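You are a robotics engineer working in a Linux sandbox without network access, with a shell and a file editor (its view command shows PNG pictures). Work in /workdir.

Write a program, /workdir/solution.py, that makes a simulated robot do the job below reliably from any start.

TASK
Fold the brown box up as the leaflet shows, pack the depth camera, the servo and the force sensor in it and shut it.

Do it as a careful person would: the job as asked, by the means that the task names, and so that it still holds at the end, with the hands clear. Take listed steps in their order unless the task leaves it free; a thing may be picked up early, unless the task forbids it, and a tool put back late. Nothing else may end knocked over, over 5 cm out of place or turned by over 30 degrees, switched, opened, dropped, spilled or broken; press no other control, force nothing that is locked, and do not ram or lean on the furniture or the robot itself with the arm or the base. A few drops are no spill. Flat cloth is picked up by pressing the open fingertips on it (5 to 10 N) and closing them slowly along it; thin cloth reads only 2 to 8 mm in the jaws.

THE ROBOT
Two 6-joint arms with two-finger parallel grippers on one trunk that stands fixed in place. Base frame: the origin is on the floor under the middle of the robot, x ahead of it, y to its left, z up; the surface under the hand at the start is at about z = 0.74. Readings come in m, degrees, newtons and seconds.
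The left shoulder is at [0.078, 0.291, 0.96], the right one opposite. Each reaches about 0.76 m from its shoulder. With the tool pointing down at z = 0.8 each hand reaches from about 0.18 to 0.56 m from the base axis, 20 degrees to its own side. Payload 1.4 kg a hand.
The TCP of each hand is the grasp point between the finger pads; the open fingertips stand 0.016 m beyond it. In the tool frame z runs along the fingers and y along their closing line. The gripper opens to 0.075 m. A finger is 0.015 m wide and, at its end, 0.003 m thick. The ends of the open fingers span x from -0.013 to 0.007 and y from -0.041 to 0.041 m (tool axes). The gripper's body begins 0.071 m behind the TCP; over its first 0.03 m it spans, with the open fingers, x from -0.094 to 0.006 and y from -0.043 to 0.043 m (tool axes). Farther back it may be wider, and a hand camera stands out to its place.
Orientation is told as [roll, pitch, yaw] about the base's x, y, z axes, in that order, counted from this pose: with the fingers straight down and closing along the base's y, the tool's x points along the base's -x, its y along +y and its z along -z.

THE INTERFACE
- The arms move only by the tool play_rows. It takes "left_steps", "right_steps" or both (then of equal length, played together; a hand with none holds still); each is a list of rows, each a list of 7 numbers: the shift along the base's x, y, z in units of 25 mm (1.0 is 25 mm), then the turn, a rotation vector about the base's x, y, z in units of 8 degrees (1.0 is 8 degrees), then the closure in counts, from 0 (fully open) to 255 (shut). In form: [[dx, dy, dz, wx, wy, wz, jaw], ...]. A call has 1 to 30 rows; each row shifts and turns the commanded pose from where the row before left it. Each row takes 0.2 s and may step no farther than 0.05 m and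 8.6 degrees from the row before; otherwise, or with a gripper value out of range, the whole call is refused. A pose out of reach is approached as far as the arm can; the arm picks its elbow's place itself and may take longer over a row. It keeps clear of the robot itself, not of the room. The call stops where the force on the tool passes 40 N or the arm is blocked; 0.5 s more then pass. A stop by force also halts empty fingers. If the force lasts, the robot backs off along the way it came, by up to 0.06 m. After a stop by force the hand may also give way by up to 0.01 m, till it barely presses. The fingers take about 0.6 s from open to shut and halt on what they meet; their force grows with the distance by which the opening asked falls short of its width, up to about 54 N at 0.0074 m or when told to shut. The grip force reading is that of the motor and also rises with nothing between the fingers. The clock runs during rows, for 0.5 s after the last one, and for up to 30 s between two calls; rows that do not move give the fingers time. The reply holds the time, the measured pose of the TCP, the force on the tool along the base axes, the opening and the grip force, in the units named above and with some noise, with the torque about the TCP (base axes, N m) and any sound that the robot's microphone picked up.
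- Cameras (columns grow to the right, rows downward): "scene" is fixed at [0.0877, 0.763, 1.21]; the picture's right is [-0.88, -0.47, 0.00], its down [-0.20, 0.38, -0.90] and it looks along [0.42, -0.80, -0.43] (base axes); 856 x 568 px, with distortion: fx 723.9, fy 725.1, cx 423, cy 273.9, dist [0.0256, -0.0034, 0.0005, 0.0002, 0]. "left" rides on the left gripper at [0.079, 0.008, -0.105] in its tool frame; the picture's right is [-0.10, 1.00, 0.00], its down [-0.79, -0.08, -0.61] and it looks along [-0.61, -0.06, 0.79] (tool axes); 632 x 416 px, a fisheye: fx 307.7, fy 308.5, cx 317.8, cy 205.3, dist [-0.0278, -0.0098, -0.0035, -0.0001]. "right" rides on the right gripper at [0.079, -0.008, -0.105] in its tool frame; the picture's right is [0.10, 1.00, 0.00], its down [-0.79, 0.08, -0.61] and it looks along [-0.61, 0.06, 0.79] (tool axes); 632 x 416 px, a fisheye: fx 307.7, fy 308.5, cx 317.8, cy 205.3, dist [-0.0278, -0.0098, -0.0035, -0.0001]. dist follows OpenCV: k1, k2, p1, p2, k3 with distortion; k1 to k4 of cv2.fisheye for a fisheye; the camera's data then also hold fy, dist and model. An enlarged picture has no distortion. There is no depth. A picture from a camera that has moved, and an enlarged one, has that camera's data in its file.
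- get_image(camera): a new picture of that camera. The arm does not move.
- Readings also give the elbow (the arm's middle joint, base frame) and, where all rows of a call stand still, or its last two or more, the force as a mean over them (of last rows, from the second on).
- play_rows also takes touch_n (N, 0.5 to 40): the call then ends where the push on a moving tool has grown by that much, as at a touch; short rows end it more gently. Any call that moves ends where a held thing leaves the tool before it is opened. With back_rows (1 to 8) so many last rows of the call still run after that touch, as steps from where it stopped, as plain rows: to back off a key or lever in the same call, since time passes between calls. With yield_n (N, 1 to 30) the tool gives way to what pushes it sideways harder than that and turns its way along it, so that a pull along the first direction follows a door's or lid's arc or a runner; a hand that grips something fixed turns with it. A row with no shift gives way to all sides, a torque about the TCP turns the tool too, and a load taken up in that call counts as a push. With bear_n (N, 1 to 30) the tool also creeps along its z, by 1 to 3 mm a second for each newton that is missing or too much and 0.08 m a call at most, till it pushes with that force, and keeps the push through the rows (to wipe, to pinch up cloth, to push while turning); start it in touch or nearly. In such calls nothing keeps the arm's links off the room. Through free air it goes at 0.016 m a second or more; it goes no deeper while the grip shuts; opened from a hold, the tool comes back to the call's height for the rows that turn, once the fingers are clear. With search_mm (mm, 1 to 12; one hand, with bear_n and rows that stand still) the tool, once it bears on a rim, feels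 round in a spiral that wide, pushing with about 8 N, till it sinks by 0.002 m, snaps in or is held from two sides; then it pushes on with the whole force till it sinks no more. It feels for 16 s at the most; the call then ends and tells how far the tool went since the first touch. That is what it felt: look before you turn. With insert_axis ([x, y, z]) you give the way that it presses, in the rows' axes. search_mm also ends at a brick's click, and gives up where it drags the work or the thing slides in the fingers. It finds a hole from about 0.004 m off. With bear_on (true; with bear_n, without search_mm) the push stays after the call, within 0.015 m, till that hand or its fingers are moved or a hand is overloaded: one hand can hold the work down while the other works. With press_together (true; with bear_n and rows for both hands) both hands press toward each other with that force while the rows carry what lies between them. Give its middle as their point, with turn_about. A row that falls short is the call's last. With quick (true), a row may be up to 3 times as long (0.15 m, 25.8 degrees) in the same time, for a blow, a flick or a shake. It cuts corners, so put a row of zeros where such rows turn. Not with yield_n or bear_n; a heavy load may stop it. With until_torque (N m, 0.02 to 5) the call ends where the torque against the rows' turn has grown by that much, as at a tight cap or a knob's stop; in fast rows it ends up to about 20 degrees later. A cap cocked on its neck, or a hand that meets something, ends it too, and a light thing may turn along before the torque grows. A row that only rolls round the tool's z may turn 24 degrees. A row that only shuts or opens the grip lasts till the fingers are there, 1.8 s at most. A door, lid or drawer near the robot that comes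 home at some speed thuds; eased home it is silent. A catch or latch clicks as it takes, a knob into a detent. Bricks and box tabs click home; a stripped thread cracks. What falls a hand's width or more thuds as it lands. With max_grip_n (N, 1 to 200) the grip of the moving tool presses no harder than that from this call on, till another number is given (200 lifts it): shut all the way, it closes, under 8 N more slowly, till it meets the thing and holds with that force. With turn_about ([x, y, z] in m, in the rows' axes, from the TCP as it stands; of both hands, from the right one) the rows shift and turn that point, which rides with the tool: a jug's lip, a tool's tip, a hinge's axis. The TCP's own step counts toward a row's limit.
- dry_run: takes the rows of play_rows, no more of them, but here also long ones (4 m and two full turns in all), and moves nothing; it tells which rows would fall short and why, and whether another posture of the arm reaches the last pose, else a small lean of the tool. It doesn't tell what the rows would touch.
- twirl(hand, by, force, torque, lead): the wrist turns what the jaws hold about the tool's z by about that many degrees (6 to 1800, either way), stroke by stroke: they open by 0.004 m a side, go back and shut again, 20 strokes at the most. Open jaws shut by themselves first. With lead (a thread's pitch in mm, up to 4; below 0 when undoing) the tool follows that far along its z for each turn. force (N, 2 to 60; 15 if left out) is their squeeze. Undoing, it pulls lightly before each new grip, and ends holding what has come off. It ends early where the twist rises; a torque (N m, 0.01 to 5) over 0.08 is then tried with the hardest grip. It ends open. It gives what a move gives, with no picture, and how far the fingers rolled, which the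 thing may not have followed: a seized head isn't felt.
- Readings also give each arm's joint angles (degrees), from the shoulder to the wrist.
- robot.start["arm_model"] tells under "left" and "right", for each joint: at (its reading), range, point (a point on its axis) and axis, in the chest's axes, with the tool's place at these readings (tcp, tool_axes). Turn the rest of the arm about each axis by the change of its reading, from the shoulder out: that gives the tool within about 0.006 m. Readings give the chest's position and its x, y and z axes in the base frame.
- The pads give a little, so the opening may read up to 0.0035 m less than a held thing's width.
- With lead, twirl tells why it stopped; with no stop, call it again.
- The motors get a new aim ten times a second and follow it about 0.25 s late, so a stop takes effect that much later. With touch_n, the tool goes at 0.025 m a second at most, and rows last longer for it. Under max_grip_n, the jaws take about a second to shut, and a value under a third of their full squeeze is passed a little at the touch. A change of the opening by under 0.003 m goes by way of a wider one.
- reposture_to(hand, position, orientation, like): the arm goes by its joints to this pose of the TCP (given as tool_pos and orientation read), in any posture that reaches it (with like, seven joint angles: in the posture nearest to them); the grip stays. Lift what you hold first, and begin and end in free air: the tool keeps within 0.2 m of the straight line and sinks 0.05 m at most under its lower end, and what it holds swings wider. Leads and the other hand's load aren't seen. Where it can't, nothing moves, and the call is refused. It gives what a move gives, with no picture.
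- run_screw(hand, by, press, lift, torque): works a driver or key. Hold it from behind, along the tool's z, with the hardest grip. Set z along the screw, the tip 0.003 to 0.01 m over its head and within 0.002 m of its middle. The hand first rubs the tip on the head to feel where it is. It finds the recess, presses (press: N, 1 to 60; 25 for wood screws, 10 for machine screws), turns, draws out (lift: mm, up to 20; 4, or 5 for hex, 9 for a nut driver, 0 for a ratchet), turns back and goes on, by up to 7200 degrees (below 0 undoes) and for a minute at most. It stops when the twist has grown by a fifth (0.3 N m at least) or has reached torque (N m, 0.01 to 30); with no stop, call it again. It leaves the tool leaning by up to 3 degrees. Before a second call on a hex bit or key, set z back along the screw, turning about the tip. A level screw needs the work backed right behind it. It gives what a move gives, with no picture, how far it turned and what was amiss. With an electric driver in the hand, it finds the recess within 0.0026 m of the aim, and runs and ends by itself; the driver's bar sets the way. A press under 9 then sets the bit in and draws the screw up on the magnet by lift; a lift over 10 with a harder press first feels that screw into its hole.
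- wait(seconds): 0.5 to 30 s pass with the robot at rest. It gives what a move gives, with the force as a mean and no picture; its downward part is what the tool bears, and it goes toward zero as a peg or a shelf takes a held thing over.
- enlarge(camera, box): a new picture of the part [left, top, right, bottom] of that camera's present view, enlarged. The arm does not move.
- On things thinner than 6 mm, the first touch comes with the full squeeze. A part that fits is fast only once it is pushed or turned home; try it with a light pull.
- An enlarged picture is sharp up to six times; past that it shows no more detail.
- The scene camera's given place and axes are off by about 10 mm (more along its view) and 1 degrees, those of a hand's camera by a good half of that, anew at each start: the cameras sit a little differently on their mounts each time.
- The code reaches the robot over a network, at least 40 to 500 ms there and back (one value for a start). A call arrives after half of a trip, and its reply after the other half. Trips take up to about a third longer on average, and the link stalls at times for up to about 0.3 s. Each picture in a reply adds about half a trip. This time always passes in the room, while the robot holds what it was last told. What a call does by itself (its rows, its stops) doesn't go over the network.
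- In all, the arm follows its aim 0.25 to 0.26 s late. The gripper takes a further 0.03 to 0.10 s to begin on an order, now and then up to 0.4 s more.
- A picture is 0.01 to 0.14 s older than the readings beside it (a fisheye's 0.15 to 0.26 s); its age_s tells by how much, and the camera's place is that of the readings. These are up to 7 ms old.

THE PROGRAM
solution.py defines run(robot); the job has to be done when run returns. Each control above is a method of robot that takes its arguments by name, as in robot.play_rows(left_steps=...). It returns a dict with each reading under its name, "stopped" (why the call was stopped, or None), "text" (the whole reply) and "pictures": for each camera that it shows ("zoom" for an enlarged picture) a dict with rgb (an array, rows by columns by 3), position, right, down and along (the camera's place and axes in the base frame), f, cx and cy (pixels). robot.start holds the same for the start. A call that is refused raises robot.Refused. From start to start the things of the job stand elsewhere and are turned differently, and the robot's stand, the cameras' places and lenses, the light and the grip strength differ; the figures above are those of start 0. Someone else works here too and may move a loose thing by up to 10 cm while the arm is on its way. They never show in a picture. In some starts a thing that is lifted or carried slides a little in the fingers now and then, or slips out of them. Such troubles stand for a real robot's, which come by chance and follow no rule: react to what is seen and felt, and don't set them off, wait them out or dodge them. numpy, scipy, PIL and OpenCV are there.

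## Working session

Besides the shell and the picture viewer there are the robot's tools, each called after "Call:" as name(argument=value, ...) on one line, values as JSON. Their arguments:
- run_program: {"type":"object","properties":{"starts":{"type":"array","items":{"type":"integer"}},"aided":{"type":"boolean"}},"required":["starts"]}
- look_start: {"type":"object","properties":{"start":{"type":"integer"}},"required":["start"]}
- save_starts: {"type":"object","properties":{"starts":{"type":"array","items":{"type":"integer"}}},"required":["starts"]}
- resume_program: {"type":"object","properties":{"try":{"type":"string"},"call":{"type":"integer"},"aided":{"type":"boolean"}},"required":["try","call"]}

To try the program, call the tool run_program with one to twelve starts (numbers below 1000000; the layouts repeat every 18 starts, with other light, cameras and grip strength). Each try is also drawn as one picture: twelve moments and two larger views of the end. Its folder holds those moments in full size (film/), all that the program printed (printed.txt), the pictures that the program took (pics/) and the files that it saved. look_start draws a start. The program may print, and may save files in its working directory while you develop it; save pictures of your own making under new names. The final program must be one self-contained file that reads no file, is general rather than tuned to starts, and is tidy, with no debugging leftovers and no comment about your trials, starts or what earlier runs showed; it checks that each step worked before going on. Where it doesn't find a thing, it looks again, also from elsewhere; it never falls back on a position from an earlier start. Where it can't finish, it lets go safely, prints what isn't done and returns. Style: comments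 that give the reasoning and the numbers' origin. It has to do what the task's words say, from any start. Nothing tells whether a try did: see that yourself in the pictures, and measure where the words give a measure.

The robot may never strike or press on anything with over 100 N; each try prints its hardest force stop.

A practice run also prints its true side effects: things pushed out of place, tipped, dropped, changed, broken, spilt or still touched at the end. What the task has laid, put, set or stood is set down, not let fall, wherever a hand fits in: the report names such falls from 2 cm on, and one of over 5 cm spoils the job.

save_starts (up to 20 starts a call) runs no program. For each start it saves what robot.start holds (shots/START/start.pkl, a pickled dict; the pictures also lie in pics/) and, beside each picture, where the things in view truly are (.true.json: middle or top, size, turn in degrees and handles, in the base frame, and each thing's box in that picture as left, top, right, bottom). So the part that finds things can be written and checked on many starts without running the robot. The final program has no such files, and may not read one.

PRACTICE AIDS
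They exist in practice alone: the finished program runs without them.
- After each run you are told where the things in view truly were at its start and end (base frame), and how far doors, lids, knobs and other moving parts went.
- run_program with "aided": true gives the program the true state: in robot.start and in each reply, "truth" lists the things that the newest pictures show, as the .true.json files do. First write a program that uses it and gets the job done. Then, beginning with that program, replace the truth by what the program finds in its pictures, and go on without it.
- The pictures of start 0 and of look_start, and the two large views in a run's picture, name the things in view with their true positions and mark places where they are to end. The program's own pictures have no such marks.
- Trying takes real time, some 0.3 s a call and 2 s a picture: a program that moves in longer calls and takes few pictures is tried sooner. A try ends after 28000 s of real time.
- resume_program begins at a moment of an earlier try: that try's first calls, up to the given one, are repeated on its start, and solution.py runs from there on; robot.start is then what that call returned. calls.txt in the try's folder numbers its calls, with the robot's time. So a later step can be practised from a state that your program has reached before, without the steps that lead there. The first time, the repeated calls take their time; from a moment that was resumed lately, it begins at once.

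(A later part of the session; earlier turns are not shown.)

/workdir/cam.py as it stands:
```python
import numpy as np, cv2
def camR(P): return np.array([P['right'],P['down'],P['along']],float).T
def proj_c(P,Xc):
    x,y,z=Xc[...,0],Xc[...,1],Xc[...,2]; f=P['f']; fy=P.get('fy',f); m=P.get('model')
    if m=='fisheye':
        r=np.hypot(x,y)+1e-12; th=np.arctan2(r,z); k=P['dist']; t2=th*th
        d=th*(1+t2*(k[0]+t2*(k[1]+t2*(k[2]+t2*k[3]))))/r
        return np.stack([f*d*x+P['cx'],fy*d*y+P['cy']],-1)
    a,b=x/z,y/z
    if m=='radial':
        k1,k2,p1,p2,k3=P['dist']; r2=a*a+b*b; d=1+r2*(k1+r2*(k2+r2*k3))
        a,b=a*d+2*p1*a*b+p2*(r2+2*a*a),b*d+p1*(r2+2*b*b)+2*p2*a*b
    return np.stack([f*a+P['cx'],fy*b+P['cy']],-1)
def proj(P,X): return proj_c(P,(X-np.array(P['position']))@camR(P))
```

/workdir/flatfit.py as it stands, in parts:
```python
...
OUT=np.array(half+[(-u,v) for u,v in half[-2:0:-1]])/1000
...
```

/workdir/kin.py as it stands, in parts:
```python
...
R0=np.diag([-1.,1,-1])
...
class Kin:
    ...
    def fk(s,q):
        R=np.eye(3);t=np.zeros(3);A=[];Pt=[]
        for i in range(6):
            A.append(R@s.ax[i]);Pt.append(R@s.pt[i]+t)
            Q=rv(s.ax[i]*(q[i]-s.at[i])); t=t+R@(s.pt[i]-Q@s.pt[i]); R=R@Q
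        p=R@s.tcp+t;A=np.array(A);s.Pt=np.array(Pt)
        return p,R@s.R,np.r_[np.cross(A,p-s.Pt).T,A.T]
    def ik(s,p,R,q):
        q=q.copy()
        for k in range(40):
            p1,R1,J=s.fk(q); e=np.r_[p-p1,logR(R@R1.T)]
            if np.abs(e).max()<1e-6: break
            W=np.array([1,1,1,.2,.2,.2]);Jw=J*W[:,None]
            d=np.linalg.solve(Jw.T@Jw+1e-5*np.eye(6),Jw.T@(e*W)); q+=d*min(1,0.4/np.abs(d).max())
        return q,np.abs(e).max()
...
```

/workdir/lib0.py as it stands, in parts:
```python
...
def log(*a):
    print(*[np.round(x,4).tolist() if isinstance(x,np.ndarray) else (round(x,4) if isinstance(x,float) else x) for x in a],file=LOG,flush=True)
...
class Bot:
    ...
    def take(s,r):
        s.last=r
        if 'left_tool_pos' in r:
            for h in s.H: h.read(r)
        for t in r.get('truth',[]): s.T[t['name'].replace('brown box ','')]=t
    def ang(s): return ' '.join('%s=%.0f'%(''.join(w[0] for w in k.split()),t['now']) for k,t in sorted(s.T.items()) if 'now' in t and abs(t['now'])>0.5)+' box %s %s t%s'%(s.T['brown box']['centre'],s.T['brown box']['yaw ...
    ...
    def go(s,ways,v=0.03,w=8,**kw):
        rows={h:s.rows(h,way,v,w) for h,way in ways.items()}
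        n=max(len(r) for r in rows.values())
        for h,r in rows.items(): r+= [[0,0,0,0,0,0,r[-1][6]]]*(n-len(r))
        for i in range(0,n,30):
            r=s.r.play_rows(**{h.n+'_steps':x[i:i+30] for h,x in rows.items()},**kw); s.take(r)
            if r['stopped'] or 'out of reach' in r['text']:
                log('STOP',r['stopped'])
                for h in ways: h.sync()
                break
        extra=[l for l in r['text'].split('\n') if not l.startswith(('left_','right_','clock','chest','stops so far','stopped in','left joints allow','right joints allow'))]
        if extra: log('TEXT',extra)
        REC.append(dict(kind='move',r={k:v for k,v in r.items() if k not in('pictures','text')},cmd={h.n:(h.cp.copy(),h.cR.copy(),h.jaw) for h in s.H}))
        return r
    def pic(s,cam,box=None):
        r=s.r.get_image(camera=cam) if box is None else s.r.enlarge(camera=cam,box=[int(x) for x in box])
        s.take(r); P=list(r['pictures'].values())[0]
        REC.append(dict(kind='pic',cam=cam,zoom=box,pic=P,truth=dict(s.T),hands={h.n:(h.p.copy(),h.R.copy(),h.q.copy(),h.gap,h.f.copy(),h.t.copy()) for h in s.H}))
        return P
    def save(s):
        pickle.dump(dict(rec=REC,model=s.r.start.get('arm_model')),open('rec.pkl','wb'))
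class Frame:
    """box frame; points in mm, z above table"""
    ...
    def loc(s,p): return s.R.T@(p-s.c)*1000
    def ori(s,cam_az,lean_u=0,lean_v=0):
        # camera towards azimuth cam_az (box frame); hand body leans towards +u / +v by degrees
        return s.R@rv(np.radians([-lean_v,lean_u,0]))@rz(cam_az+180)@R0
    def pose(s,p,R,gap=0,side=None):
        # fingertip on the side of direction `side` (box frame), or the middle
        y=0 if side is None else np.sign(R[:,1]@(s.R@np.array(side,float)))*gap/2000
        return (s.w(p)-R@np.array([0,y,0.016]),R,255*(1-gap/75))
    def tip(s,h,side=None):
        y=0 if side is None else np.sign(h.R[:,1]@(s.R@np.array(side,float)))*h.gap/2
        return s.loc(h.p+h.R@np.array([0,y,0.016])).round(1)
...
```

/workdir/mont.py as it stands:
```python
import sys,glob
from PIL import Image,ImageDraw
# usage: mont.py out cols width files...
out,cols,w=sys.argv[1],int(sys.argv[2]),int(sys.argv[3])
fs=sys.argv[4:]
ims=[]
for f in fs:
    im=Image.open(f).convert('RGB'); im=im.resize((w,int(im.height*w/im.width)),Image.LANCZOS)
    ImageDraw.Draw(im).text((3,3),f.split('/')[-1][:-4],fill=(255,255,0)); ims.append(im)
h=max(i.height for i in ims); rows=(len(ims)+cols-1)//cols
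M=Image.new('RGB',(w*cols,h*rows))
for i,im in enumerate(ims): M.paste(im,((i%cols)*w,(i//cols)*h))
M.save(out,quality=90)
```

Call:
run_program(starts=[6], aided=true)

```text
start 6: the program ran to its end; ended at 33 s after 31 calls; force stops 0; side effects: kit is still touched; picture: runs/008_start6/film.png
truly, at the start (base frame, m): brown box middle [0.382, -0.057, 0.741], turned -156.0 degrees; depth camera middle [0.273, -0.378, 0.75], turned -25.0 degrees; brown box inside top [0.382, -0.059, 0.743], turned -156.0 degrees; servo middle [0.338, 0.31, 0.75], turned -15.0 degrees; force sensor middle [0.208, 0.145, 0.749], turned -21.0 degrees; brown box right back ear middle [0.316, -0.188, 0.741], turned to 0.0 degrees (shut 90.0, open 0.0); brown box right lid wing middle [0.362, -0.265, 0.741], turned to 0.0 degrees (shut 90.0, open 0.0); brown box back wall middle [0.42, -0.141, 0.741], turned to -0.0 degrees (shut 90.0, open 0.0); brown box right side middle [0.278, -0.105, 0.741], turned to 0.0 degrees (shut 90.0, open 0.0); brown box lid middle [0.455, -0.22, 0.741], turned to -0.0 degrees (shut 90.0, open 0.0); brown box inner wall middle [0.323, 0.073, 0.741], turned to 0.0 degrees (shut 90.0, open 0.0); brown box lid flap middle [0.489, -0.295, 0.741], turned to 0.0 degrees (shut 90.0, open 0.0); brown box wall top middle [0.333, 0.05, 0.741], turned to -0.0 degrees (shut 90.0, open 0.0); brown box front wall middle [0.344, 0.026, 0.741], turned to -0.0 degrees (shut 90.0, open 0.0); brown box right front ear middle [0.239, -0.019, 0.741], turned to -0.0 degrees (shut 90.0, open 0.0); brown box left back ear middle [0.523, -0.094, 0.741], turned to 0.0 degrees (shut 90.0, open 0.0)
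truly, at the end (base frame, m): brown box middle [0.382, -0.059, 0.741], turned -156.0 degrees; depth camera middle [0.273, -0.378, 0.75], turned -25.0 degrees; brown box inside top [0.382, -0.06, 0.743], turned -156.0 degrees; servo middle [0.338, 0.31, 0.75], turned -15.0 degrees; force sensor middle [0.208, 0.145, 0.749], turned -21.0 degrees; brown box front wall middle [0.344, 0.025, 0.741], turned to 0.0 degrees (shut 90.0, open 0.0); brown box wall top middle [0.334, 0.049, 0.742], turned to -0.0 degrees (shut 90.0, open 0.0); brown box right side middle [0.278, -0.106, 0.742], turned to 0.0 degrees (shut 90.0, open 0.0); brown box inner wall middle [0.323, 0.072, 0.742], turned to -0.0 degrees (shut 90.0, open 0.0); brown box right back ear middle [0.315, -0.189, 0.742], turned to -0.0 degrees (shut 90.0, open 0.0); brown box left front ear middle [0.447, 0.074, 0.742], turned to 0.0 degrees (shut 90.0, open 0.0); brown box left side middle [0.486, -0.012, 0.741], turned to 0.0 degrees (shut 90.0, open 0.0); brown box back wall middle [0.419, -0.143, 0.742], turned to 0.0 degrees (shut 90.0, open 0.0); brown box right front ear middle [0.239, -0.019, 0.742], turned to 0.0 degrees (shut 90.0, open 0.0); brown box right lid wing middle [0.361, -0.267, 0.742], turned to -0.0 degrees (shut 90.0, open 0.0); brown box left back ear middle [0.523, -0.095, 0.742], turned to -0.0 degrees (shut 90.0, open 0.0)
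truly, parts that move: brown box right back ear turns from 90 (shut) to 0 (open) degrees: 0 at the start, 0 to 0 on the way, -0 at the end; brown box right lid wing turns from 90 (shut) to 0 (open) degrees: 0 at the start, 0 to 0 on the way, -0 at the end; brown box back wall turns from 90 (shut) to 0 (open) degrees: -0 at the start, -0 to -0 on the way, 0 at the end; brown box right side turns from 90 (shut) to 0 (open) degrees: 0 at the start, 0 to 0 on the way, 0 at the end; brown box lid turns from 90 (shut) to 0 (open) degrees: -0 at the start, -0 to -0 on the way, -0 at the end; brown box inner wall turns from 90 (shut) to 0 (open) degrees: 0 at the start, 0 to 0 on the way, -0 at the end; brown box lid flap turns from 90 (shut) to 0 (open) degrees: 0 at the start, 0 to 0 on the way, 0 at the end; brown box wall top turns from 90 (shut) to 0 (open) degrees: -0 at the start, -0 to -0 on the way, -0 at the end
```

```bash
cd /workdir; cat runs/008*/log.txt; python3 mont.py v/a.jpg 3 500 $(ls runs/008*/pics/*.png | tail -n +4)
```

```text
hold [-19.1, -50.6, 5.9] [-2.2, 8.0, 19.8]
[154.1, 31.8, -2.6] [-3.6, -1.0, 27.5]
140 [153.4, 32.4, -1.9] [-9.4, -0.8, 27.3]  box [0.382, -0.058, 0.741] -156.0 t0
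135 [153.1, 32.6, -1.9] [-10.1, -1.6, 28.3]  box [0.382, -0.058, 0.741] -156.0 t0
130 [153.3, 32.6, -2.1] [-11.0, -1.5, 31.5]  box [0.382, -0.058, 0.741] -156.0 t0
125 [153.3, 32.6, -2.5] [-11.2, -1.3, 31.9]  box [0.382, -0.058, 0.741] -156.0 t0
35 5 [148.1, 30.3, 1.1] [2.3, 1.1, -1.1]  box [0.382, -0.058, 0.741] -156.0 t0
35 10 [143.6, 29.5, 5.7] [0.2, -0.1, -2.7]  box [0.382, -0.058, 0.741] -156.0 t0
33 15 [141.1, 29.0, 11.5] [-0.3, -0.8, -2.2]  box [0.382, -0.059, 0.741] -156.0 t0
30 20 [138.6, 29.3, 15.9] [0.3, 0.8, -3.6]  box [0.382, -0.059, 0.741] -156.0 t0
25 25 [134.0, 28.6, 21.7] [-0.2, 1.8, -2.4]  box [0.382, -0.059, 0.741] -156.0 t0
15 28 [122.7, 29.0, 26.2] [-2.2, -1.3, 0.9]  box [0.382, -0.059, 0.741] -156.0 t0
5 28 [112.4, 29.8, 26.7] [-4.0, -1.3, 1.3]  box [0.382, -0.059, 0.741] -156.0 t0
```

View /workdir/v/a.jpg

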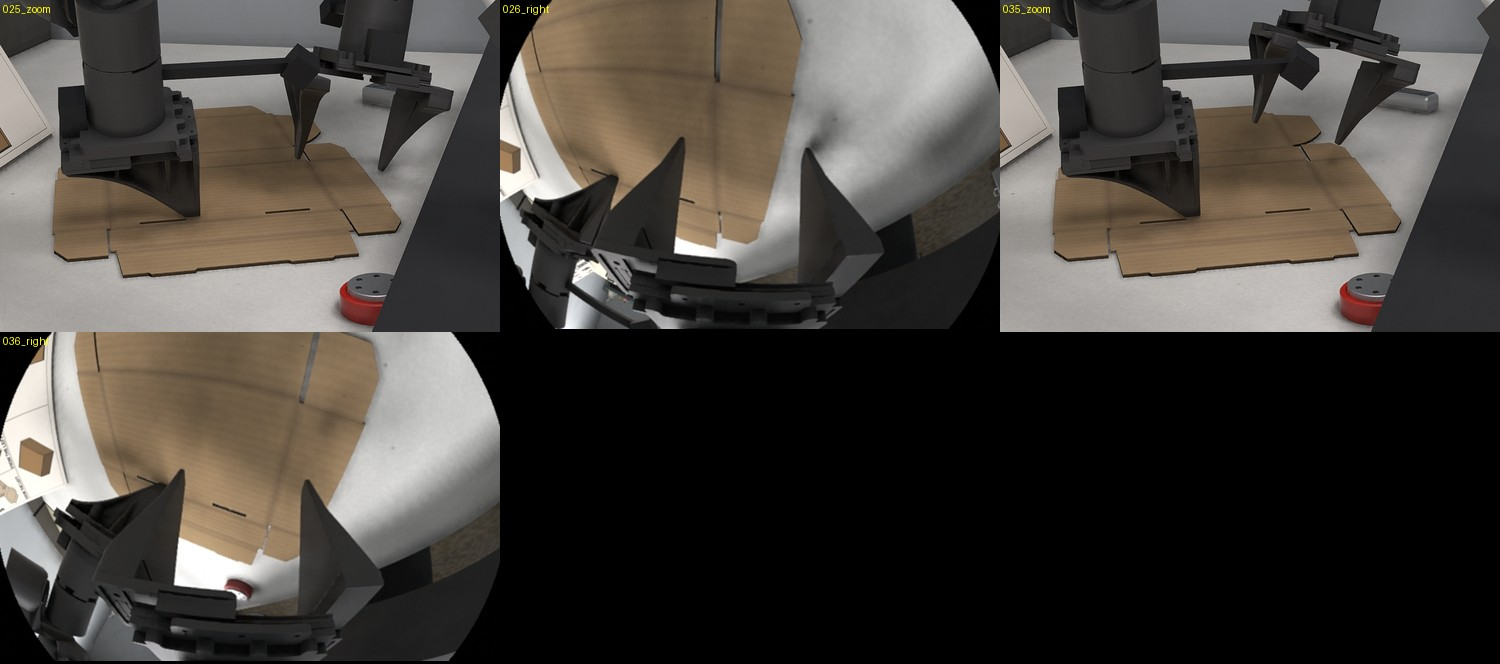

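```bash
cd /workdir
cat >> lib0.py <<'E'
def down(b,h,f=4.5,step=0.002):
    for k in range(20):
        b.go({h:[(h.cp-[0,0,step],)]})
        if h.f[2]>f: break
E
cat > e2.py <<'E'
def run(robot):
    t0=time.time()
    b=Bot(robot); L,R=b.L,b.Rt; F=Frame(b)
    Z=[200,200,540,426]
    oL=F.ori(0,0,-20)
    oR=F.ori(90,15,10); U=[1,0,0]
    b.go({L:[F.pose([-20,-50,25],oL),F.pose([-20,-50,10],oL)],R:[F.pose([148,30,25],oR,75,U),F.pose([148,30,8],oR,75,U)]})
    down(b,L,12,0.003)
    log('hold',F.tip(L),L.f)
    down(b,R,4,0.0015); log(F.tip(R,U),R.f)
    zc=F.loc(R.cp)[2]-F.loc(F.pose([148,30,0],oR,75,U)[0])[2]
    u=148
    for k in range(14):
        zc+=np.clip((R.f[2]-3)/5,-0.5,2)
        if R.f[2]<7: u-=4
        b.go({R:[F.pose([u,30,zc],oR,75,U)]},v=0.005); log(u,zc,F.tip(R,U),R.f,b.ang())
        if u<118: break
    b.pic('right')
    u0=F.tip(R,U)[0]-45; z0=zc
    for du,z in ((28,3),(28,6),(28,10),(28,15),(25,20),(20,25),(15,28),(5,28)):
        b.go({R:[F.pose([u0+du,30,z0+z],oR,75,U)]},v=0.005); log(du,z,F.tip(R,U),R.f,b.ang())
    b.pic('scene',Z)
    if b.T['right side']['now']<10: return
    for du in (10,0,-10,-20,-30,-40):
        b.go({R:[F.pose([u0+du,30,z0+22],oR,75,U)]},v=0.01); log('push',du,F.tip(R,U),R.f,b.ang())
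        b.go({R:[F.pose([u0+45,30,z0+22],oR,75,U)]},v=0.01); log('back',F.tip(R,U),R.f,b.ang())
    for k in range(3):
        b.take(robot.wait(seconds=3)); log('wait',b.ang())
    b.pic('scene',Z)
    log(time.time()-t0)
E
cat lib0.py e2.py > solution.py
```

```text
(no output)
```

Call:
run_program(starts=[6], aided=true)

```text
start 6: the program ran to its end; ended at 34 s after 32 calls; force stops 0; side effects: kit is still touched; picture: runs/009_start6/film.png
truly, at the start (base frame, m): brown box middle [0.382, -0.057, 0.741], turned -156.0 degrees; depth camera middle [0.273, -0.378, 0.75], turned -25.0 degrees; brown box inside top [0.382, -0.059, 0.743], turned -156.0 degrees; servo middle [0.338, 0.31, 0.75], turned -15.0 degrees; force sensor middle [0.208, 0.145, 0.749], turned -21.0 degrees; brown box right back ear middle [0.316, -0.188, 0.741], turned to 0.0 degrees (shut 90.0, open 0.0); brown box right lid wing middle [0.362, -0.265, 0.741], turned to 0.0 degrees (shut 90.0, open 0.0); brown box back wall middle [0.42, -0.141, 0.741], turned to -0.0 degrees (shut 90.0, open 0.0); brown box right side middle [0.278, -0.105, 0.741], turned to 0.0 degrees (shut 90.0, open 0.0); brown box lid middle [0.455, -0.22, 0.741], turned to -0.0 degrees (shut 90.0, open 0.0); brown box inner wall middle [0.323, 0.073, 0.741], turned to 0.0 degrees (shut 90.0, open 0.0); brown box lid flap middle [0.489, -0.295, 0.741], turned to 0.0 degrees (shut 90.0, open 0.0); brown box wall top middle [0.333, 0.05, 0.741], turned to -0.0 degrees (shut 90.0, open 0.0); brown box front wall middle [0.344, 0.026, 0.741], turned to -0.0 degrees (shut 90.0, open 0.0); brown box right front ear middle [0.239, -0.019, 0.741], turned to -0.0 degrees (shut 90.0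, open 0.0); brown box left back ear middle [0.523, -0.094, 0.741], turned to 0.0 degrees (shut 90.0, open 0.0)
truly, at the end (base frame, m): brown box middle [0.385, -0.06, 0.741], turned -154.0 degrees; depth camera middle [0.273, -0.378, 0.75], turned -25.0 degrees; brown box inside top [0.386, -0.061, 0.743], turned -154.0 degrees; servo middle [0.338, 0.31, 0.75], turned -15.0 degrees; force sensor middle [0.208, 0.145, 0.749], turned -21.0 degrees; brown box front wall middle [0.345, 0.023, 0.742], turned to 0.0 degrees (shut 90.0, open 0.0); brown box wall top middle [0.333, 0.046, 0.742], turned to -0.0 degrees (shut 90.0, open 0.0); brown box right side middle [0.282, -0.11, 0.742], turned to 0.7 degrees (shut 90.0, open 0.0); brown box inner wall middle [0.322, 0.069, 0.742], turned to -0.0 degrees (shut 90.0, open 0.0); brown box left front ear middle [0.446, 0.075, 0.742], turned to 0.0 degrees (shut 90.0, open 0.0); brown box right back ear middle [0.323, -0.191, 0.742], turned to 0.0 degrees (shut 90.0, open 0.0); brown box left side middle [0.488, -0.009, 0.742], turned to 0.0 degrees (shut 90.0, open 0.0); brown box back wall middle [0.425, -0.142, 0.742], turned to -0.0 degrees (shut 90.0, open 0.0); brown box right front ear middle [0.241, -0.025, 0.742], turned to 0.0 degrees (shut 90.0, open 0.0); brown box right lid wing middle [0.371, -0.268, 0.742], turned to 0.0 degrees (shut 90.0, open 0.0); brown box left back ear middle [0.527, -0.091, 0.742], turned to 0.0 degrees (shut 90.0, open 0.0)
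truly, parts that move: brown box right back ear turns from 90 (shut) to 0 (open) degrees: 0 at the start, 0 to 0 on the way, 0 at the end; brown box right lid wing turns from 90 (shut) to 0 (open) degrees: 0 at the start, 0 to 0 on the way, 0 at the end; brown box back wall turns from 90 (shut) to 0 (open) degrees: -0 at the start, -0 to -0 on the way, -0 at the end; brown box right side turns from 90 (shut) to 0 (open) degrees: 0 at the start, 0 to 1.1 on the way, 0.7 at the end; brown box lid turns from 90 (shut) to 0 (open) degrees: -0 at the start, -0 to -0 on the way, -0 at the end; brown box inner wall turns from 90 (shut) to 0 (open) degrees: 0 at the start, 0 to 0 on the way, -0 at the end; brown box lid flap turns from 90 (shut) to 0 (open) degrees: 0 at the start, 0 to 0 on the way, 0 at the end; brown box wall top turns from 90 (shut) to 0 (open) degrees: -0 at the start, -0 to -0 on the way, -0 at the end
```

```bash
cd /workdir; cat runs/009*/log.txt
```

```text
hold [-18.9, -50.9, 7.4] [-2.7, 6.0, 12.9]
[149.2, 32.1, -2.1] [-2.2, -1.5, 12.0]
148 -0.7 [148.9, 31.9, -1.7] [0.4, 1.2, 1.8]  box [0.382, -0.058, 0.741] -156.0 t0
144 -0.94 [148.5, 32.6, -1.6] [-3.8, -2.9, 6.8]  box [0.382, -0.058, 0.741] -156.0 t0
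140 -0.18 [142.7, 32.1, -0.0] [-2.4, -1.0, 1.9]  box [0.382, -0.058, 0.741] -156.0 t0
136 -0.4 [139.1, 31.2, -1.2] [-3.5, -0.5, 1.2]  box [0.382, -0.058, 0.741] -156.0 t0
132 -0.76 [139.2, 31.1, -1.6] [-4.8, -1.5, 8.1]  box [0.382, -0.058, 0.741] -156.0 t0
132 0.26 [138.9, 31.0, -1.4] [-3.8, -1.7, 4.2]  box [0.382, -0.058, 0.741] -156.0 t0
128 0.5 [138.7, 31.4, -1.2] [-5.5, -2.0, 3.9]  box [0.382, -0.058, 0.741] -156.0 t0
124 0.68 [138.6, 31.6, -1.3] [-7.3, -1.3, 9.3]  box [0.382, -0.058, 0.741] -156.0 t0
124 1.94 [138.2, 31.3, -0.7] [-3.6, 0.4, 3.2]  box [0.382, -0.058, 0.741] -156.0 t0
120 1.98 [137.4, 32.2, -0.9] [-6.2, -4.0, 2.2]  box [0.382, -0.058, 0.741] -155.0 t0
116 1.82 [137.0, 32.8, -0.7] [-8.0, -3.0, 7.2]  box [0.383, -0.058, 0.741] -155.0 t0
28 3 [137.2, 32.9, 0.6] [0.9, 1.2, -2.2] rs=1 box [0.383, -0.059, 0.741] -155.0 t0
28 6 [134.6, 32.4, 2.9] [-0.1, 1.0, -3.2] rs=1 box [0.385, -0.059, 0.741] -154.0 t0
28 10 [120.1, 29.2, 9.0] [0.2, 1.7, -3.0] rs=1 box [0.385, -0.059, 0.741] -154.0 t0
28 15 [119.2, 29.5, 14.1] [-0.1, 1.3, -2.1] rs=1 box [0.385, -0.059, 0.741] -154.0 t0
25 20 [116.6, 29.2, 19.7] [-0.5, 0.4, -3.9] rs=1 box [0.385, -0.059, 0.741] -154.0 t0
20 25 [111.5, 29.4, 25.0] [-0.4, -0.1, -2.4] rs=1 box [0.385, -0.059, 0.741] -154.0 t0
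15 28 [105.8, 30.0, 28.9] [-1.7, -1.1, -1.9] rs=1 box [0.385, -0.06, 0.741] -154.0 t0
5 28 [94.6, 30.1, 29.8] [-3.5, -0.6, 0.5] rs=1 box [0.385, -0.06, 0.741] -154.0 t0
```

```bash
cd /workdir; cat > lay.py <<'E'
import pickle,json,numpy as np,cv2
from cam import *
from flatfit import OUT
s=300
yy,xx=np.meshgrid(0.55-np.arange(int(1.1*s))/s,0.95-np.arange(int(0.95*s))/s)
X=np.stack([xx,yy,xx*0+0.74],-1)
tiles=[]
for i in range(18):
    d=pickle.load(open(f'shots/{i}/start.pkl','rb'))
    T={}
    for c in ['scene','left','right']:
        for t in json.load(open(f'shots/{i}/pics/000_{c}.true.json'))['things']: T[t['name']]=t
    ims=[]
    for c in ['scene','left','right']:
        P=d['pictures'][c]; px=proj(P,X).astype(np.float32)
        ims.append(cv2.remap(P['rgb'],px[...,0],px[...,1],cv2.INTER_LINEAR))
    ims=np.array(ims); k=ims.astype(int).sum(-1).argmax(0); o=np.take_along_axis(ims,k[None,...,None],0)[0].copy()
    b=T['brown box'];a=np.radians(b['yaw']);W=OUT@np.array([[np.cos(a),np.sin(a)],[-np.sin(a),np.cos(a)]])+b['centre'][:2]
    f=lambda W:np.c_[(0.55-W[:,1])*s,(0.95-W[:,0])*s].astype(np.int32)
    cv2.polylines(o,[f(W)],True,(255,0,0),1)
    for p in f(np.array([[0.06,0.3],[0.06,-0.3]])): cv2.circle(o,tuple(map(int,p)),4,(0,255,0),-1); cv2.circle(o,tuple(map(int,p)),int(0.5*s),(0,200,0),1)
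    cv2.putText(o,str(i),(3,15),0,0.5,(255,255,0),1)
    tiles.append(o)
cv2.imwrite('v/a.jpg',np.vstack([np.hstack(tiles[i*6:i*6+6]) for i in range(3)])[...,::-1])
E
python3 lay.py
```

```text
(no output)
```

View /workdir/v/a.jpg

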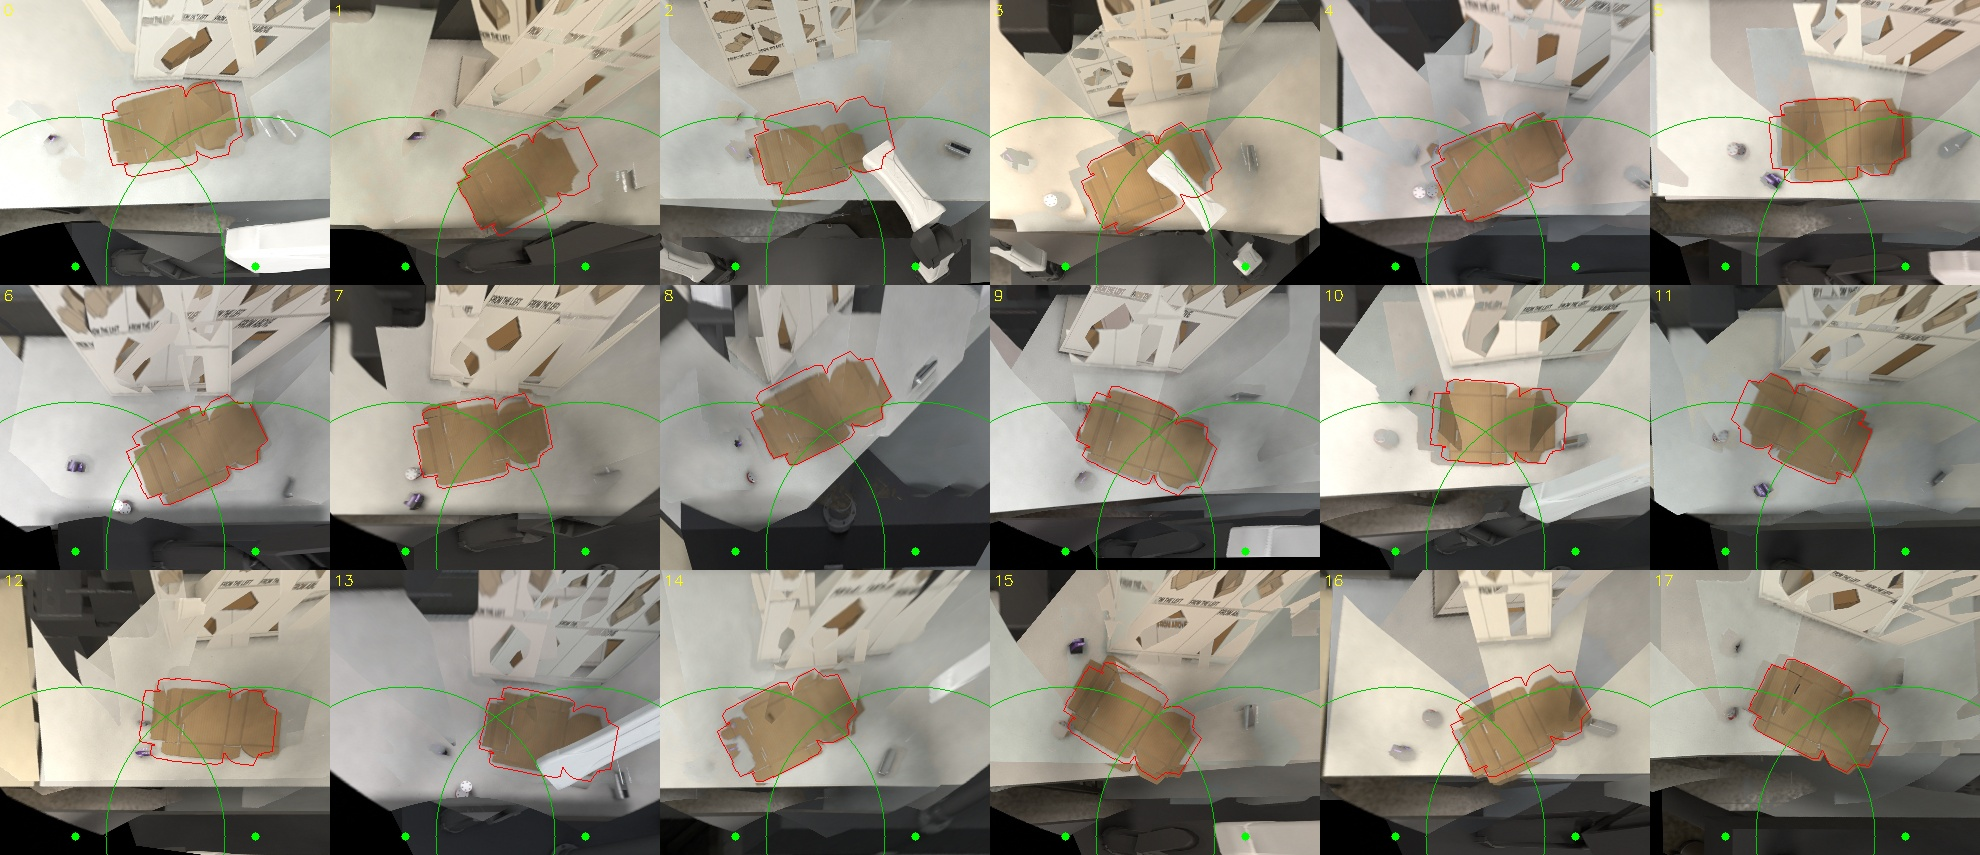

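```bash
cd /workdir
cat > e2.py <<'E'
def run(robot):
    t0=time.time()
    b=Bot(robot); L,R=b.L,b.Rt; F=Frame(b)
    Z=[200,200,540,426]
    oL=F.ori(0,0,-20); U=[1,0,0]
    b.go({L:[F.pose([-30,-30,25],oL),F.pose([-30,-30,10],oL)]})
    down(b,L,18,0.003)
    o=F.ori(90,0,10)
    b.go({R:[F.pose([70,90,25],o),F.pose([70,90,12],o)]})
    down(b,R,22,0.001)
    for d in ([1,0,0],[0,1,0]):
        for s in (1,1,1,-1,-1,-1,-1,-1,-1,1,1,1): b.go({R:[(R.cp+s*0.005*np.array(d),),(None,),(None,)]})
    for k in range(10): b.go({R:[(R.cp+[0,0,0.001],)]})
    b.go({R:[(R.cp+[0,0,0.03],)]})
    log(time.time()-t0,b.last['clock'])
    for lean,pre in ((10,35),(25,35),(40,30)):
        F=Frame(b)
        oR=F.ori(90,lean,0)
        b.go({R:[F.pose([145,20,25],oR,75,U),F.pose([145,20,3],oR,75,U)]})
        down(b,R,4,0.001); log(F.tip(R,U),R.f)
        zc=F.loc(R.cp)[2]-F.loc(F.pose([145,20,0],oR,75,U)[0])[2]
        u=145
        for k in range(30):
            zc+=np.clip((R.f[2]-3)/4,-0.5,2.5)
            if R.f[2]<8: u-=5
            b.go({R:[F.pose([u,20,zc],oR,75,U)]},v=0.005)
            if u<139-pre: break
        log(u,zc,F.tip(R,U),R.f,b.ang())
        for k in range(12):
            zc+=2
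            b.go({R:[F.pose([u,20,zc],oR,75,U)]},v=0.005); log(zc,F.tip(R,U),R.f,b.ang())
            if F.tip(R,U)[0]<u+6 and b.T['right side']['now']<10: break
        if b.T['right side']['now']>10: break
        b.go({R:[(R.cp+[0,0,0.02],)]})
    b.save()
    b.pic('scene',Z)
    if b.T['right side']['now']<10: return
    oR=F.ori(90,15,10)
    for du in (10,0,-10,-20,-30,-40):
        b.go({R:[F.pose([92+du,30,22],oR,75,U)]},v=0.01); log('push',du,F.tip(R,U),R.f,b.ang())
        b.go({R:[F.pose([137,30,22],oR,75,U)]},v=0.01); log('back',F.tip(R,U),R.f,b.ang())
    for k in range(3):
        b.take(robot.wait(seconds=3)); log('wait',b.ang())
    b.save()
E
cat lib0.py e2.py > solution.py
```

```text
(no output)
```

Call:
run_program(starts=[6], aided=true)

```text
start 6: the program ran to its end; ended at 145 s after 127 calls; force stops 0; side effects: kit is still touched; picture: runs/010_start6/film.png
truly, at the start (base frame, m): brown box middle [0.382, -0.057, 0.741], turned -156.0 degrees; depth camera middle [0.273, -0.378, 0.75], turned -25.0 degrees; brown box inside top [0.382, -0.059, 0.743], turned -156.0 degrees; servo middle [0.338, 0.31, 0.75], turned -15.0 degrees; force sensor middle [0.208, 0.145, 0.749], turned -21.0 degrees; brown box right back ear middle [0.316, -0.188, 0.741], turned to 0.0 degrees (shut 90.0, open 0.0); brown box right lid wing middle [0.362, -0.265, 0.741], turned to 0.0 degrees (shut 90.0, open 0.0); brown box back wall middle [0.42, -0.141, 0.741], turned to -0.0 degrees (shut 90.0, open 0.0); brown box right side middle [0.278, -0.105, 0.741], turned to 0.0 degrees (shut 90.0, open 0.0); brown box lid middle [0.455, -0.22, 0.741], turned to -0.0 degrees (shut 90.0, open 0.0); brown box inner wall middle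 [0.323, 0.073, 0.741], turned to 0.0 degrees (shut 90.0, open 0.0); brown box lid flap middle [0.489, -0.295, 0.741], turned to 0.0 degrees (shut 90.0, open 0.0); brown box wall top middle [0.333, 0.05, 0.741], turned to -0.0 degrees (shut 90.0, open 0.0); brown box front wall middle [0.344, 0.026, 0.741], turned to -0.0 degrees (shut 90.0, open 0.0); brown box right front ear middle [0.239, -0.019, 0.741], turned to -0.0 degrees (shut 90.0, open 0.0); brown box left back ear middle [0.523, -0.094, 0.741], turned to 0.0 degrees (shut 90.0, open 0.0)
truly, at the end (base frame, m): brown box middle [0.4, -0.065, 0.741], turned -152.0 degrees; depth camera middle [0.273, -0.378, 0.75], turned -25.0 degrees; brown box inside top [0.401, -0.066, 0.743], turned -152.0 degrees; servo middle [0.338, 0.31, 0.75], turned -15.0 degrees; force sensor middle [0.208, 0.145, 0.749], turned -21.0 degrees; brown box front wall middle [0.356, 0.016, 0.741], turned to 0.0 degrees (shut 90.0, open 0.0); brown box right side middle [0.299, -0.118, 0.742], turned to 0.0 degrees (shut 90.0, open 0.0); brown box wall top middle [0.344, 0.039, 0.742], turned to -0.0 degrees (shut 90.0, open 0.0); brown box left side middle [0.5, -0.011, 0.742], turned to 0.1 degrees (shut 90.0, open 0.0); brown box inner wall middle [0.332, 0.062, 0.742], turned to -0.0 degrees (shut 90.0, open 0.0); brown box left front ear middle [0.456, 0.072, 0.742], turned to 0.0 degrees (shut 90.0, open 0.0); brown box right back ear middle [0.342, -0.199, 0.742], turned to 0.2 degrees (shut 90.0, open 0.0); brown box right front ear middle [0.255, -0.035, 0.742], turned to 0.0 degrees (shut 90.0, open 0.0); brown box back wall middle [0.443, -0.145, 0.741], turned to 0.0 degrees (shut 90.0, open 0.0); brown box left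 back ear middle [0.543, -0.091, 0.742], turned to 0.1 degrees (shut 90.0, open 0.0); brown box right lid wing middle [0.394, -0.273, 0.742], turned to 0.0 degrees (shut 90.0, open 0.0)
truly, parts that move: brown box right back ear turns from 90 (shut) to 0 (open) degrees: 0 at the start, 0 to 0.2 on the way, 0.2 at the end; brown box right lid wing turns from 90 (shut) to 0 (open) degrees: 0 at the start, 0 to 0 on the way, 0 at the end; brown box back wall turns from 90 (shut) to 0 (open) degrees: -0 at the start, -0 to -0 on the way, 0 at the end; brown box right side turns from 90 (shut) to 0 (open) degrees: 0 at the start, 0 to 7.1 on the way, 0 at the end; brown box lid turns from 90 (shut) to 0 (open) degrees: -0 at the start, -0 to 0.3 on the way, 0.3 at the end; brown box inner wall turns from 90 (shut) to 0 (open) degrees: 0 at the start, 0 to 0 on the way, -0 at the end; brown box lid flap turns from 90 (shut) to 0 (open) degrees: 0 at the start, 0 to 0 on the way, 0 at the end; brown box wall top turns from 90 (shut) to 0 (open) degrees: -0 at the start, -0 to -0 on the way, -0 at the end
```

```bash
cd /workdir; cat runs/010*/log.txt | cut -c1-110;  python3 - <<'E'
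from kin import *
np.set_printoptions(precision=2,suppress=True,linewidth=200)
D=pickle.load(open('runs/010_start6/rec.pkl','rb'))
Kk={n:Kin(D['model'][n]) for n in K}
M=[r for r in D['rec'] if r['kind']=='move']
for i,r in enumerate(M):
    n='right';a=r['r'];q=np.radians(a[n+'_joint angles'])[I];p,R,J=Kk[n].fk(q)
    Rm=Rot.from_euler('xyz',a[n+'_orientation'],degrees=True).as_matrix()@R0
    qm,_=Kk[n].ik(np.array(a[n+'_tool_pos']),Rm,q)
    qc,e=Kk[n].ik(*r['cmd'][n][:2],q)
    tau=-J.T@np.r_[a[n+'_contact_force'],a[n+'_ft_torque']]
    if 7<i<60 and i%2==0: print(i,np.degrees(qc-qm),tau,a[n+'_contact_force'])
E
```

```text
98.8459 73.3
[146.1, 19.0, -0.9] [-2.2, -1.4, 6.7]
100 0.225 [132.8, 26.1, 0.4] [-9.4, -5.3, 2.3]  box [0.386, -0.061, 0.741] -155.0 t0
2.225 [132.6, 26.3, 0.6] [-6.4, -3.5, -0.4]  box [0.386, -0.061, 0.741] -154.0 t0
4.225 [132.2, 26.5, 1.0] [-5.4, -3.1, -3.7]  box [0.386, -0.061, 0.741] -154.0 t0
6.225 [132.1, 26.2, 3.3] [-5.5, -3.3, -4.9] rs=3 box [0.386, -0.061, 0.741] -154.0 t0
8.225 [132.0, 26.5, 5.7] [-4.8, -4.4, -5.2] rs=6 box [0.386, -0.061, 0.741] -154.0 t0
10.225 [131.9, 26.7, 6.6] [-4.7, -3.7, -5.8] rs=7 box [0.387, -0.061, 0.741] -154.0 t0
12.225 [118.5, 22.7, 9.8] [1.2, 1.0, -1.8]  box [0.387, -0.061, 0.741] -154.0 t0
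14.225 [101.7, 19.3, 11.6] [0.3, 0.5, -3.1]  box [0.387, -0.061, 0.741] -154.0 t0
[146.0, 19.1, -3.4] [-1.8, -2.8, 4.7]
100 3.475 [126.7, 26.9, -2.2] [-9.6, -4.5, 7.0]  box [0.399, -0.065, 0.741] -152.0 t0
5.475 [126.1, 27.2, -2.1] [-7.0, -2.2, 3.3]  box [0.4, -0.064, 0.741] -152.0 t0
7.475 [126.0, 27.0, -0.9] [-4.8, -1.7, -3.8] rs=1 box [0.4, -0.064, 0.741] -152.0 t0
9.475 [125.6, 26.2, 0.5] [-5.2, -2.0, -4.1] rs=1 box [0.4, -0.064, 0.741] -152.0 t0
11.475 [106.9, 20.4, 6.5] [0.3, 0.0, -5.8]  box [0.4, -0.064, 0.741] -152.0 t0
13.475 [107.5, 20.7, 7.9] [-1.1, -2.2, -5.5]  box [0.4, -0.064, 0.741] -152.0 t0
15.475 [108.4, 21.3, 9.9] [-0.7, -1.3, -5.5]  box [0.4, -0.064, 0.741] -152.0 t0
17.475 [108.6, 22.0, 11.9] [-0.8, -0.5, -5.9]  box [0.4, -0.064, 0.741] -152.0 t0
19.475 [109.7, 23.0, 14.7] [-0.8, 0.1, -5.6]  box [0.4, -0.064, 0.741] -152.0 t0
21.475 [110.1, 23.2, 15.8] [-1.6, -1.7, -6.2]  box [0.4, -0.064, 0.741] -152.0 t0
23.475 [107.1, 22.1, 20.3] [0.5, -0.2, -4.4]  box [0.4, -0.064, 0.741] -152.0 t0
25.475 [103.8, 21.0, 23.4] [0.4, 0.9, -2.0]  box [0.4, -0.064, 0.741] -152.0 t0
[147.9, 19.8, -0.0] [-1.1, -1.1, 4.1]
105 0.325 [102.9, 19.0, 2.4] [-1.8, -1.4, 1.9]  box [0.4, -0.065, 0.741] -152.0 t0
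2.325 [103.5, 19.3, 2.1] [-0.8, 1.0, -3.6]  box [0.4, -0.065, 0.741] -152.0 t0
8 [-0.05 -0.04  0.29 -0.47 -0.29 -0.51] [ 0.22  0.23 -0.32 -0.39 -0.17 -0.09] [-1.0, -1.1, 1.8]
10 [ 0.   -0.02  0.15 -0.26 -0.29 -0.47] [ 0.09  0.1  -0.42 -0.43 -0.08 -0.11] [-1.2, -0.7, 1.5]
12 [-0.01 -0.07  0.25 -0.3  -0.29 -0.48] [-0.16  0.58  0.53  0.1   0.02 -0.03] [0.4, 0.9, 1.7]
14 [-0.01  0.06  0.04 -0.25 -0.29 -0.38] [ 0.31  0.24 -0.51 -0.52 -0.2  -0.15] [-1.5, -1.5, 2.2]
16 [-0.05  0.05  0.1  -0.27 -0.29 -0.52] [ 0.25  0.16 -0.3  -0.34 -0.19 -0.12] [-0.8, -1.0, 1.5]
18 [ 0.08  0.19  0.19 -0.61 -0.29 -0.47] [ 0.05  2.01  0.9  -0.18 -0.11 -0.04] [-0.6, -0.4, 7.1]
20 [ 0.06  0.47  0.23 -0.94 -0.29 -0.39] [ 0.3   3.02  1.04 -0.49 -0.3  -0.11] [-1.5, -1.6, 11.3]
22 [ 0.11  0.66  0.36 -1.36 -0.28 -0.43] [-0.12  4.44  1.24 -0.89 -0.18 -0.16] [-3.9, -1.3, 17.0]
24 [ 0.12  0.91  0.46 -1.81 -0.38 -0.4 ] [-0.27  6.48  2.19 -1.   -0.2  -0.21] [-4.7, -1.0, 24.0]
26 [-0.24  0.96  0.42 -3.54  0.11 -1.14] [-1.62  6.48  1.73 -1.48  0.45 -0.27] [-7.5, 2.2, 24.7]
28 [-0.01  0.97  0.46 -3.66  0.51 -1.18] [-0.7   7.49  3.2  -0.89  0.02 -0.16] [-3.4, 0.9, 26.4]
30 [-0.11  0.83  0.6  -1.98 -0.57 -0.42] [-0.36  7.02  3.78 -0.05 -0.21 -0.01] [-1.0, 0.8, 23.2]
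32 [ 0.    0.63  0.75 -0.29 -1.46  0.14] [-0.1   6.81  3.79  0.14 -0.43  0.1 ] [-0.4, -0.1, 22.5]
34 [ 0.02  0.75  0.48  0.05 -1.87  0.04] [-0.25  5.4   1.92 -0.65 -0.37 -0.06] [-3.8, -1.0, 20.0]
36 [-0.21  0.95  0.32 -1.6  -1.08 -0.65] [-0.8   6.7   2.32 -1.01 -0.14 -0.15] [-5.3, 0.3, 24.8]
38 [ 0.07  0.83  0.44 -2.72 -2.5  -0.14] [-0.09  6.11  2.01 -1.07 -0.55 -0.06] [-3.9, -1.9, 22.8]
40 [-0.08  0.66  0.69 -2.88 -3.38 -0.79] [-0.18  6.29  3.27 -0.24 -0.6  -0.05] [-0.7, 0.3, 21.1]
42 [-0.25  0.85  0.47 -1.7  -1.18 -1.08] [-0.92  7.07  3.65 -0.2  -0.03 -0.08] [-2.2, 2.3, 23.8]
44 [-0.27  0.89  0.67 -1.16  1.19 -1.03] [-1.61  7.31  3.78 -0.12  0.54 -0.08] [-3.3, 4.2, 24.6]
46 [-0.12  0.96  0.49 -0.99  1.49 -0.31] [-0.56  7.2   3.05 -0.58  0.07 -0.09] [-3.9, 0.2, 25.5]
48 [ 0.03  1.08  0.29 -1.69 -0.39  0.08] [-0.57  5.81  1.82 -0.99 -0.06 -0.1 ] [-5.0, -0.5, 21.8]
50 [ 0.01  0.76  0.28 -1.36 -0.39  0.06] [-0.29  5.25  2.07 -0.6  -0.17 -0.01] [-2.9, -0.6, 18.9]
52 [ 0.02  0.39  0.27 -0.98 -0.39  0.07] [-0.08  4.17  1.51 -0.55 -0.19 -0.06] [-2.6, -1.0, 15.2]
54 [ 0.02  0.16  0.16 -0.55 -0.39  0.06] [-0.05  2.59  0.86 -0.38 -0.14 -0.06] [-1.9, -0.7, 9.5]
56 [-0.02 -0.14  0.16 -0.24 -0.39  0.02] [-0.14  1.61  0.36 -0.35 -0.03 -0.01] [-1.8, -0.5, 6.2]
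58 [ 0.   -0.47  0.24  0.01 -0.39  0.04] [ 0.13 -0.24 -0.35 -0.12 -0.13  0.02] [-0.5, -0.8, -0.5]
```

```bash
cd /workdir
cat > e4.py <<'E'
def run(robot):
    b=Bot(robot); L,R=b.L,b.Rt; F=Frame(b)
    U=[1,0,0]
    oL=F.ori(-30,15,-10); oR=F.ori(20,15,5)
    b.go({L:[F.pose([50,-50,35],oL),F.pose([50,-50,15],oL)],R:[F.pose([50,150,35],oR),F.pose([50,150,15],oR)]})
    down(b,L,6,0.003); down(b,R,6,0.003)
    b.go({L:[(L.cp+[-0.125,0.02,0],)],R:[(R.cp+[-0.107,0.02,0],)]},v=0.015)
    log(b.ang(),L.f,R.f)
    b.go({L:[(L.cp+[0,0,0.03],)],R:[(R.cp+[0,0,0.05],)]})
    F=Frame(b)
    oL=F.ori(-30,-10,-25); oR=F.ori(90,15,10)
    b.go({L:[F.pose([10,-40,30],oL),F.pose([10,-40,12],oL)],R:[F.pose([150,30,30],oR,75,U),F.pose([150,30,-5],oR,75,U)]})
    down(b,L,20,0.003)
    b.pic('right'); log(F.tip(R,U),R.f,b.ang())
    for u,z in ((125,-5),(110,-5),(110,0),(110,5),(110,10),(108,15),(105,20),(100,22)):
        b.go({R:[F.pose([u,30,z],oR,75,U)]},v=0.005); log(u,z,F.tip(R,U),R.f,b.ang())
    b.pic('right')
    if b.T['right side']['now']<10: return
    for du in (0,-10,-20,-30,-40,-50):
        b.go({R:[F.pose([92+du,30,22],oR,75,U)]},v=0.01); log('push',du,F.tip(R,U),R.f,b.ang())
        b.go({R:[F.pose([137,30,22],oR,75,U)]},v=0.02); log('back',F.tip(R,U),R.f,b.ang())
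    for k in range(2):
        b.take(robot.wait(seconds=3)); log('wait',b.ang())
    b.pic('right')
    b.save()
E
cat lib0.py e4.py > solution.py
```

```text
(no output)
```

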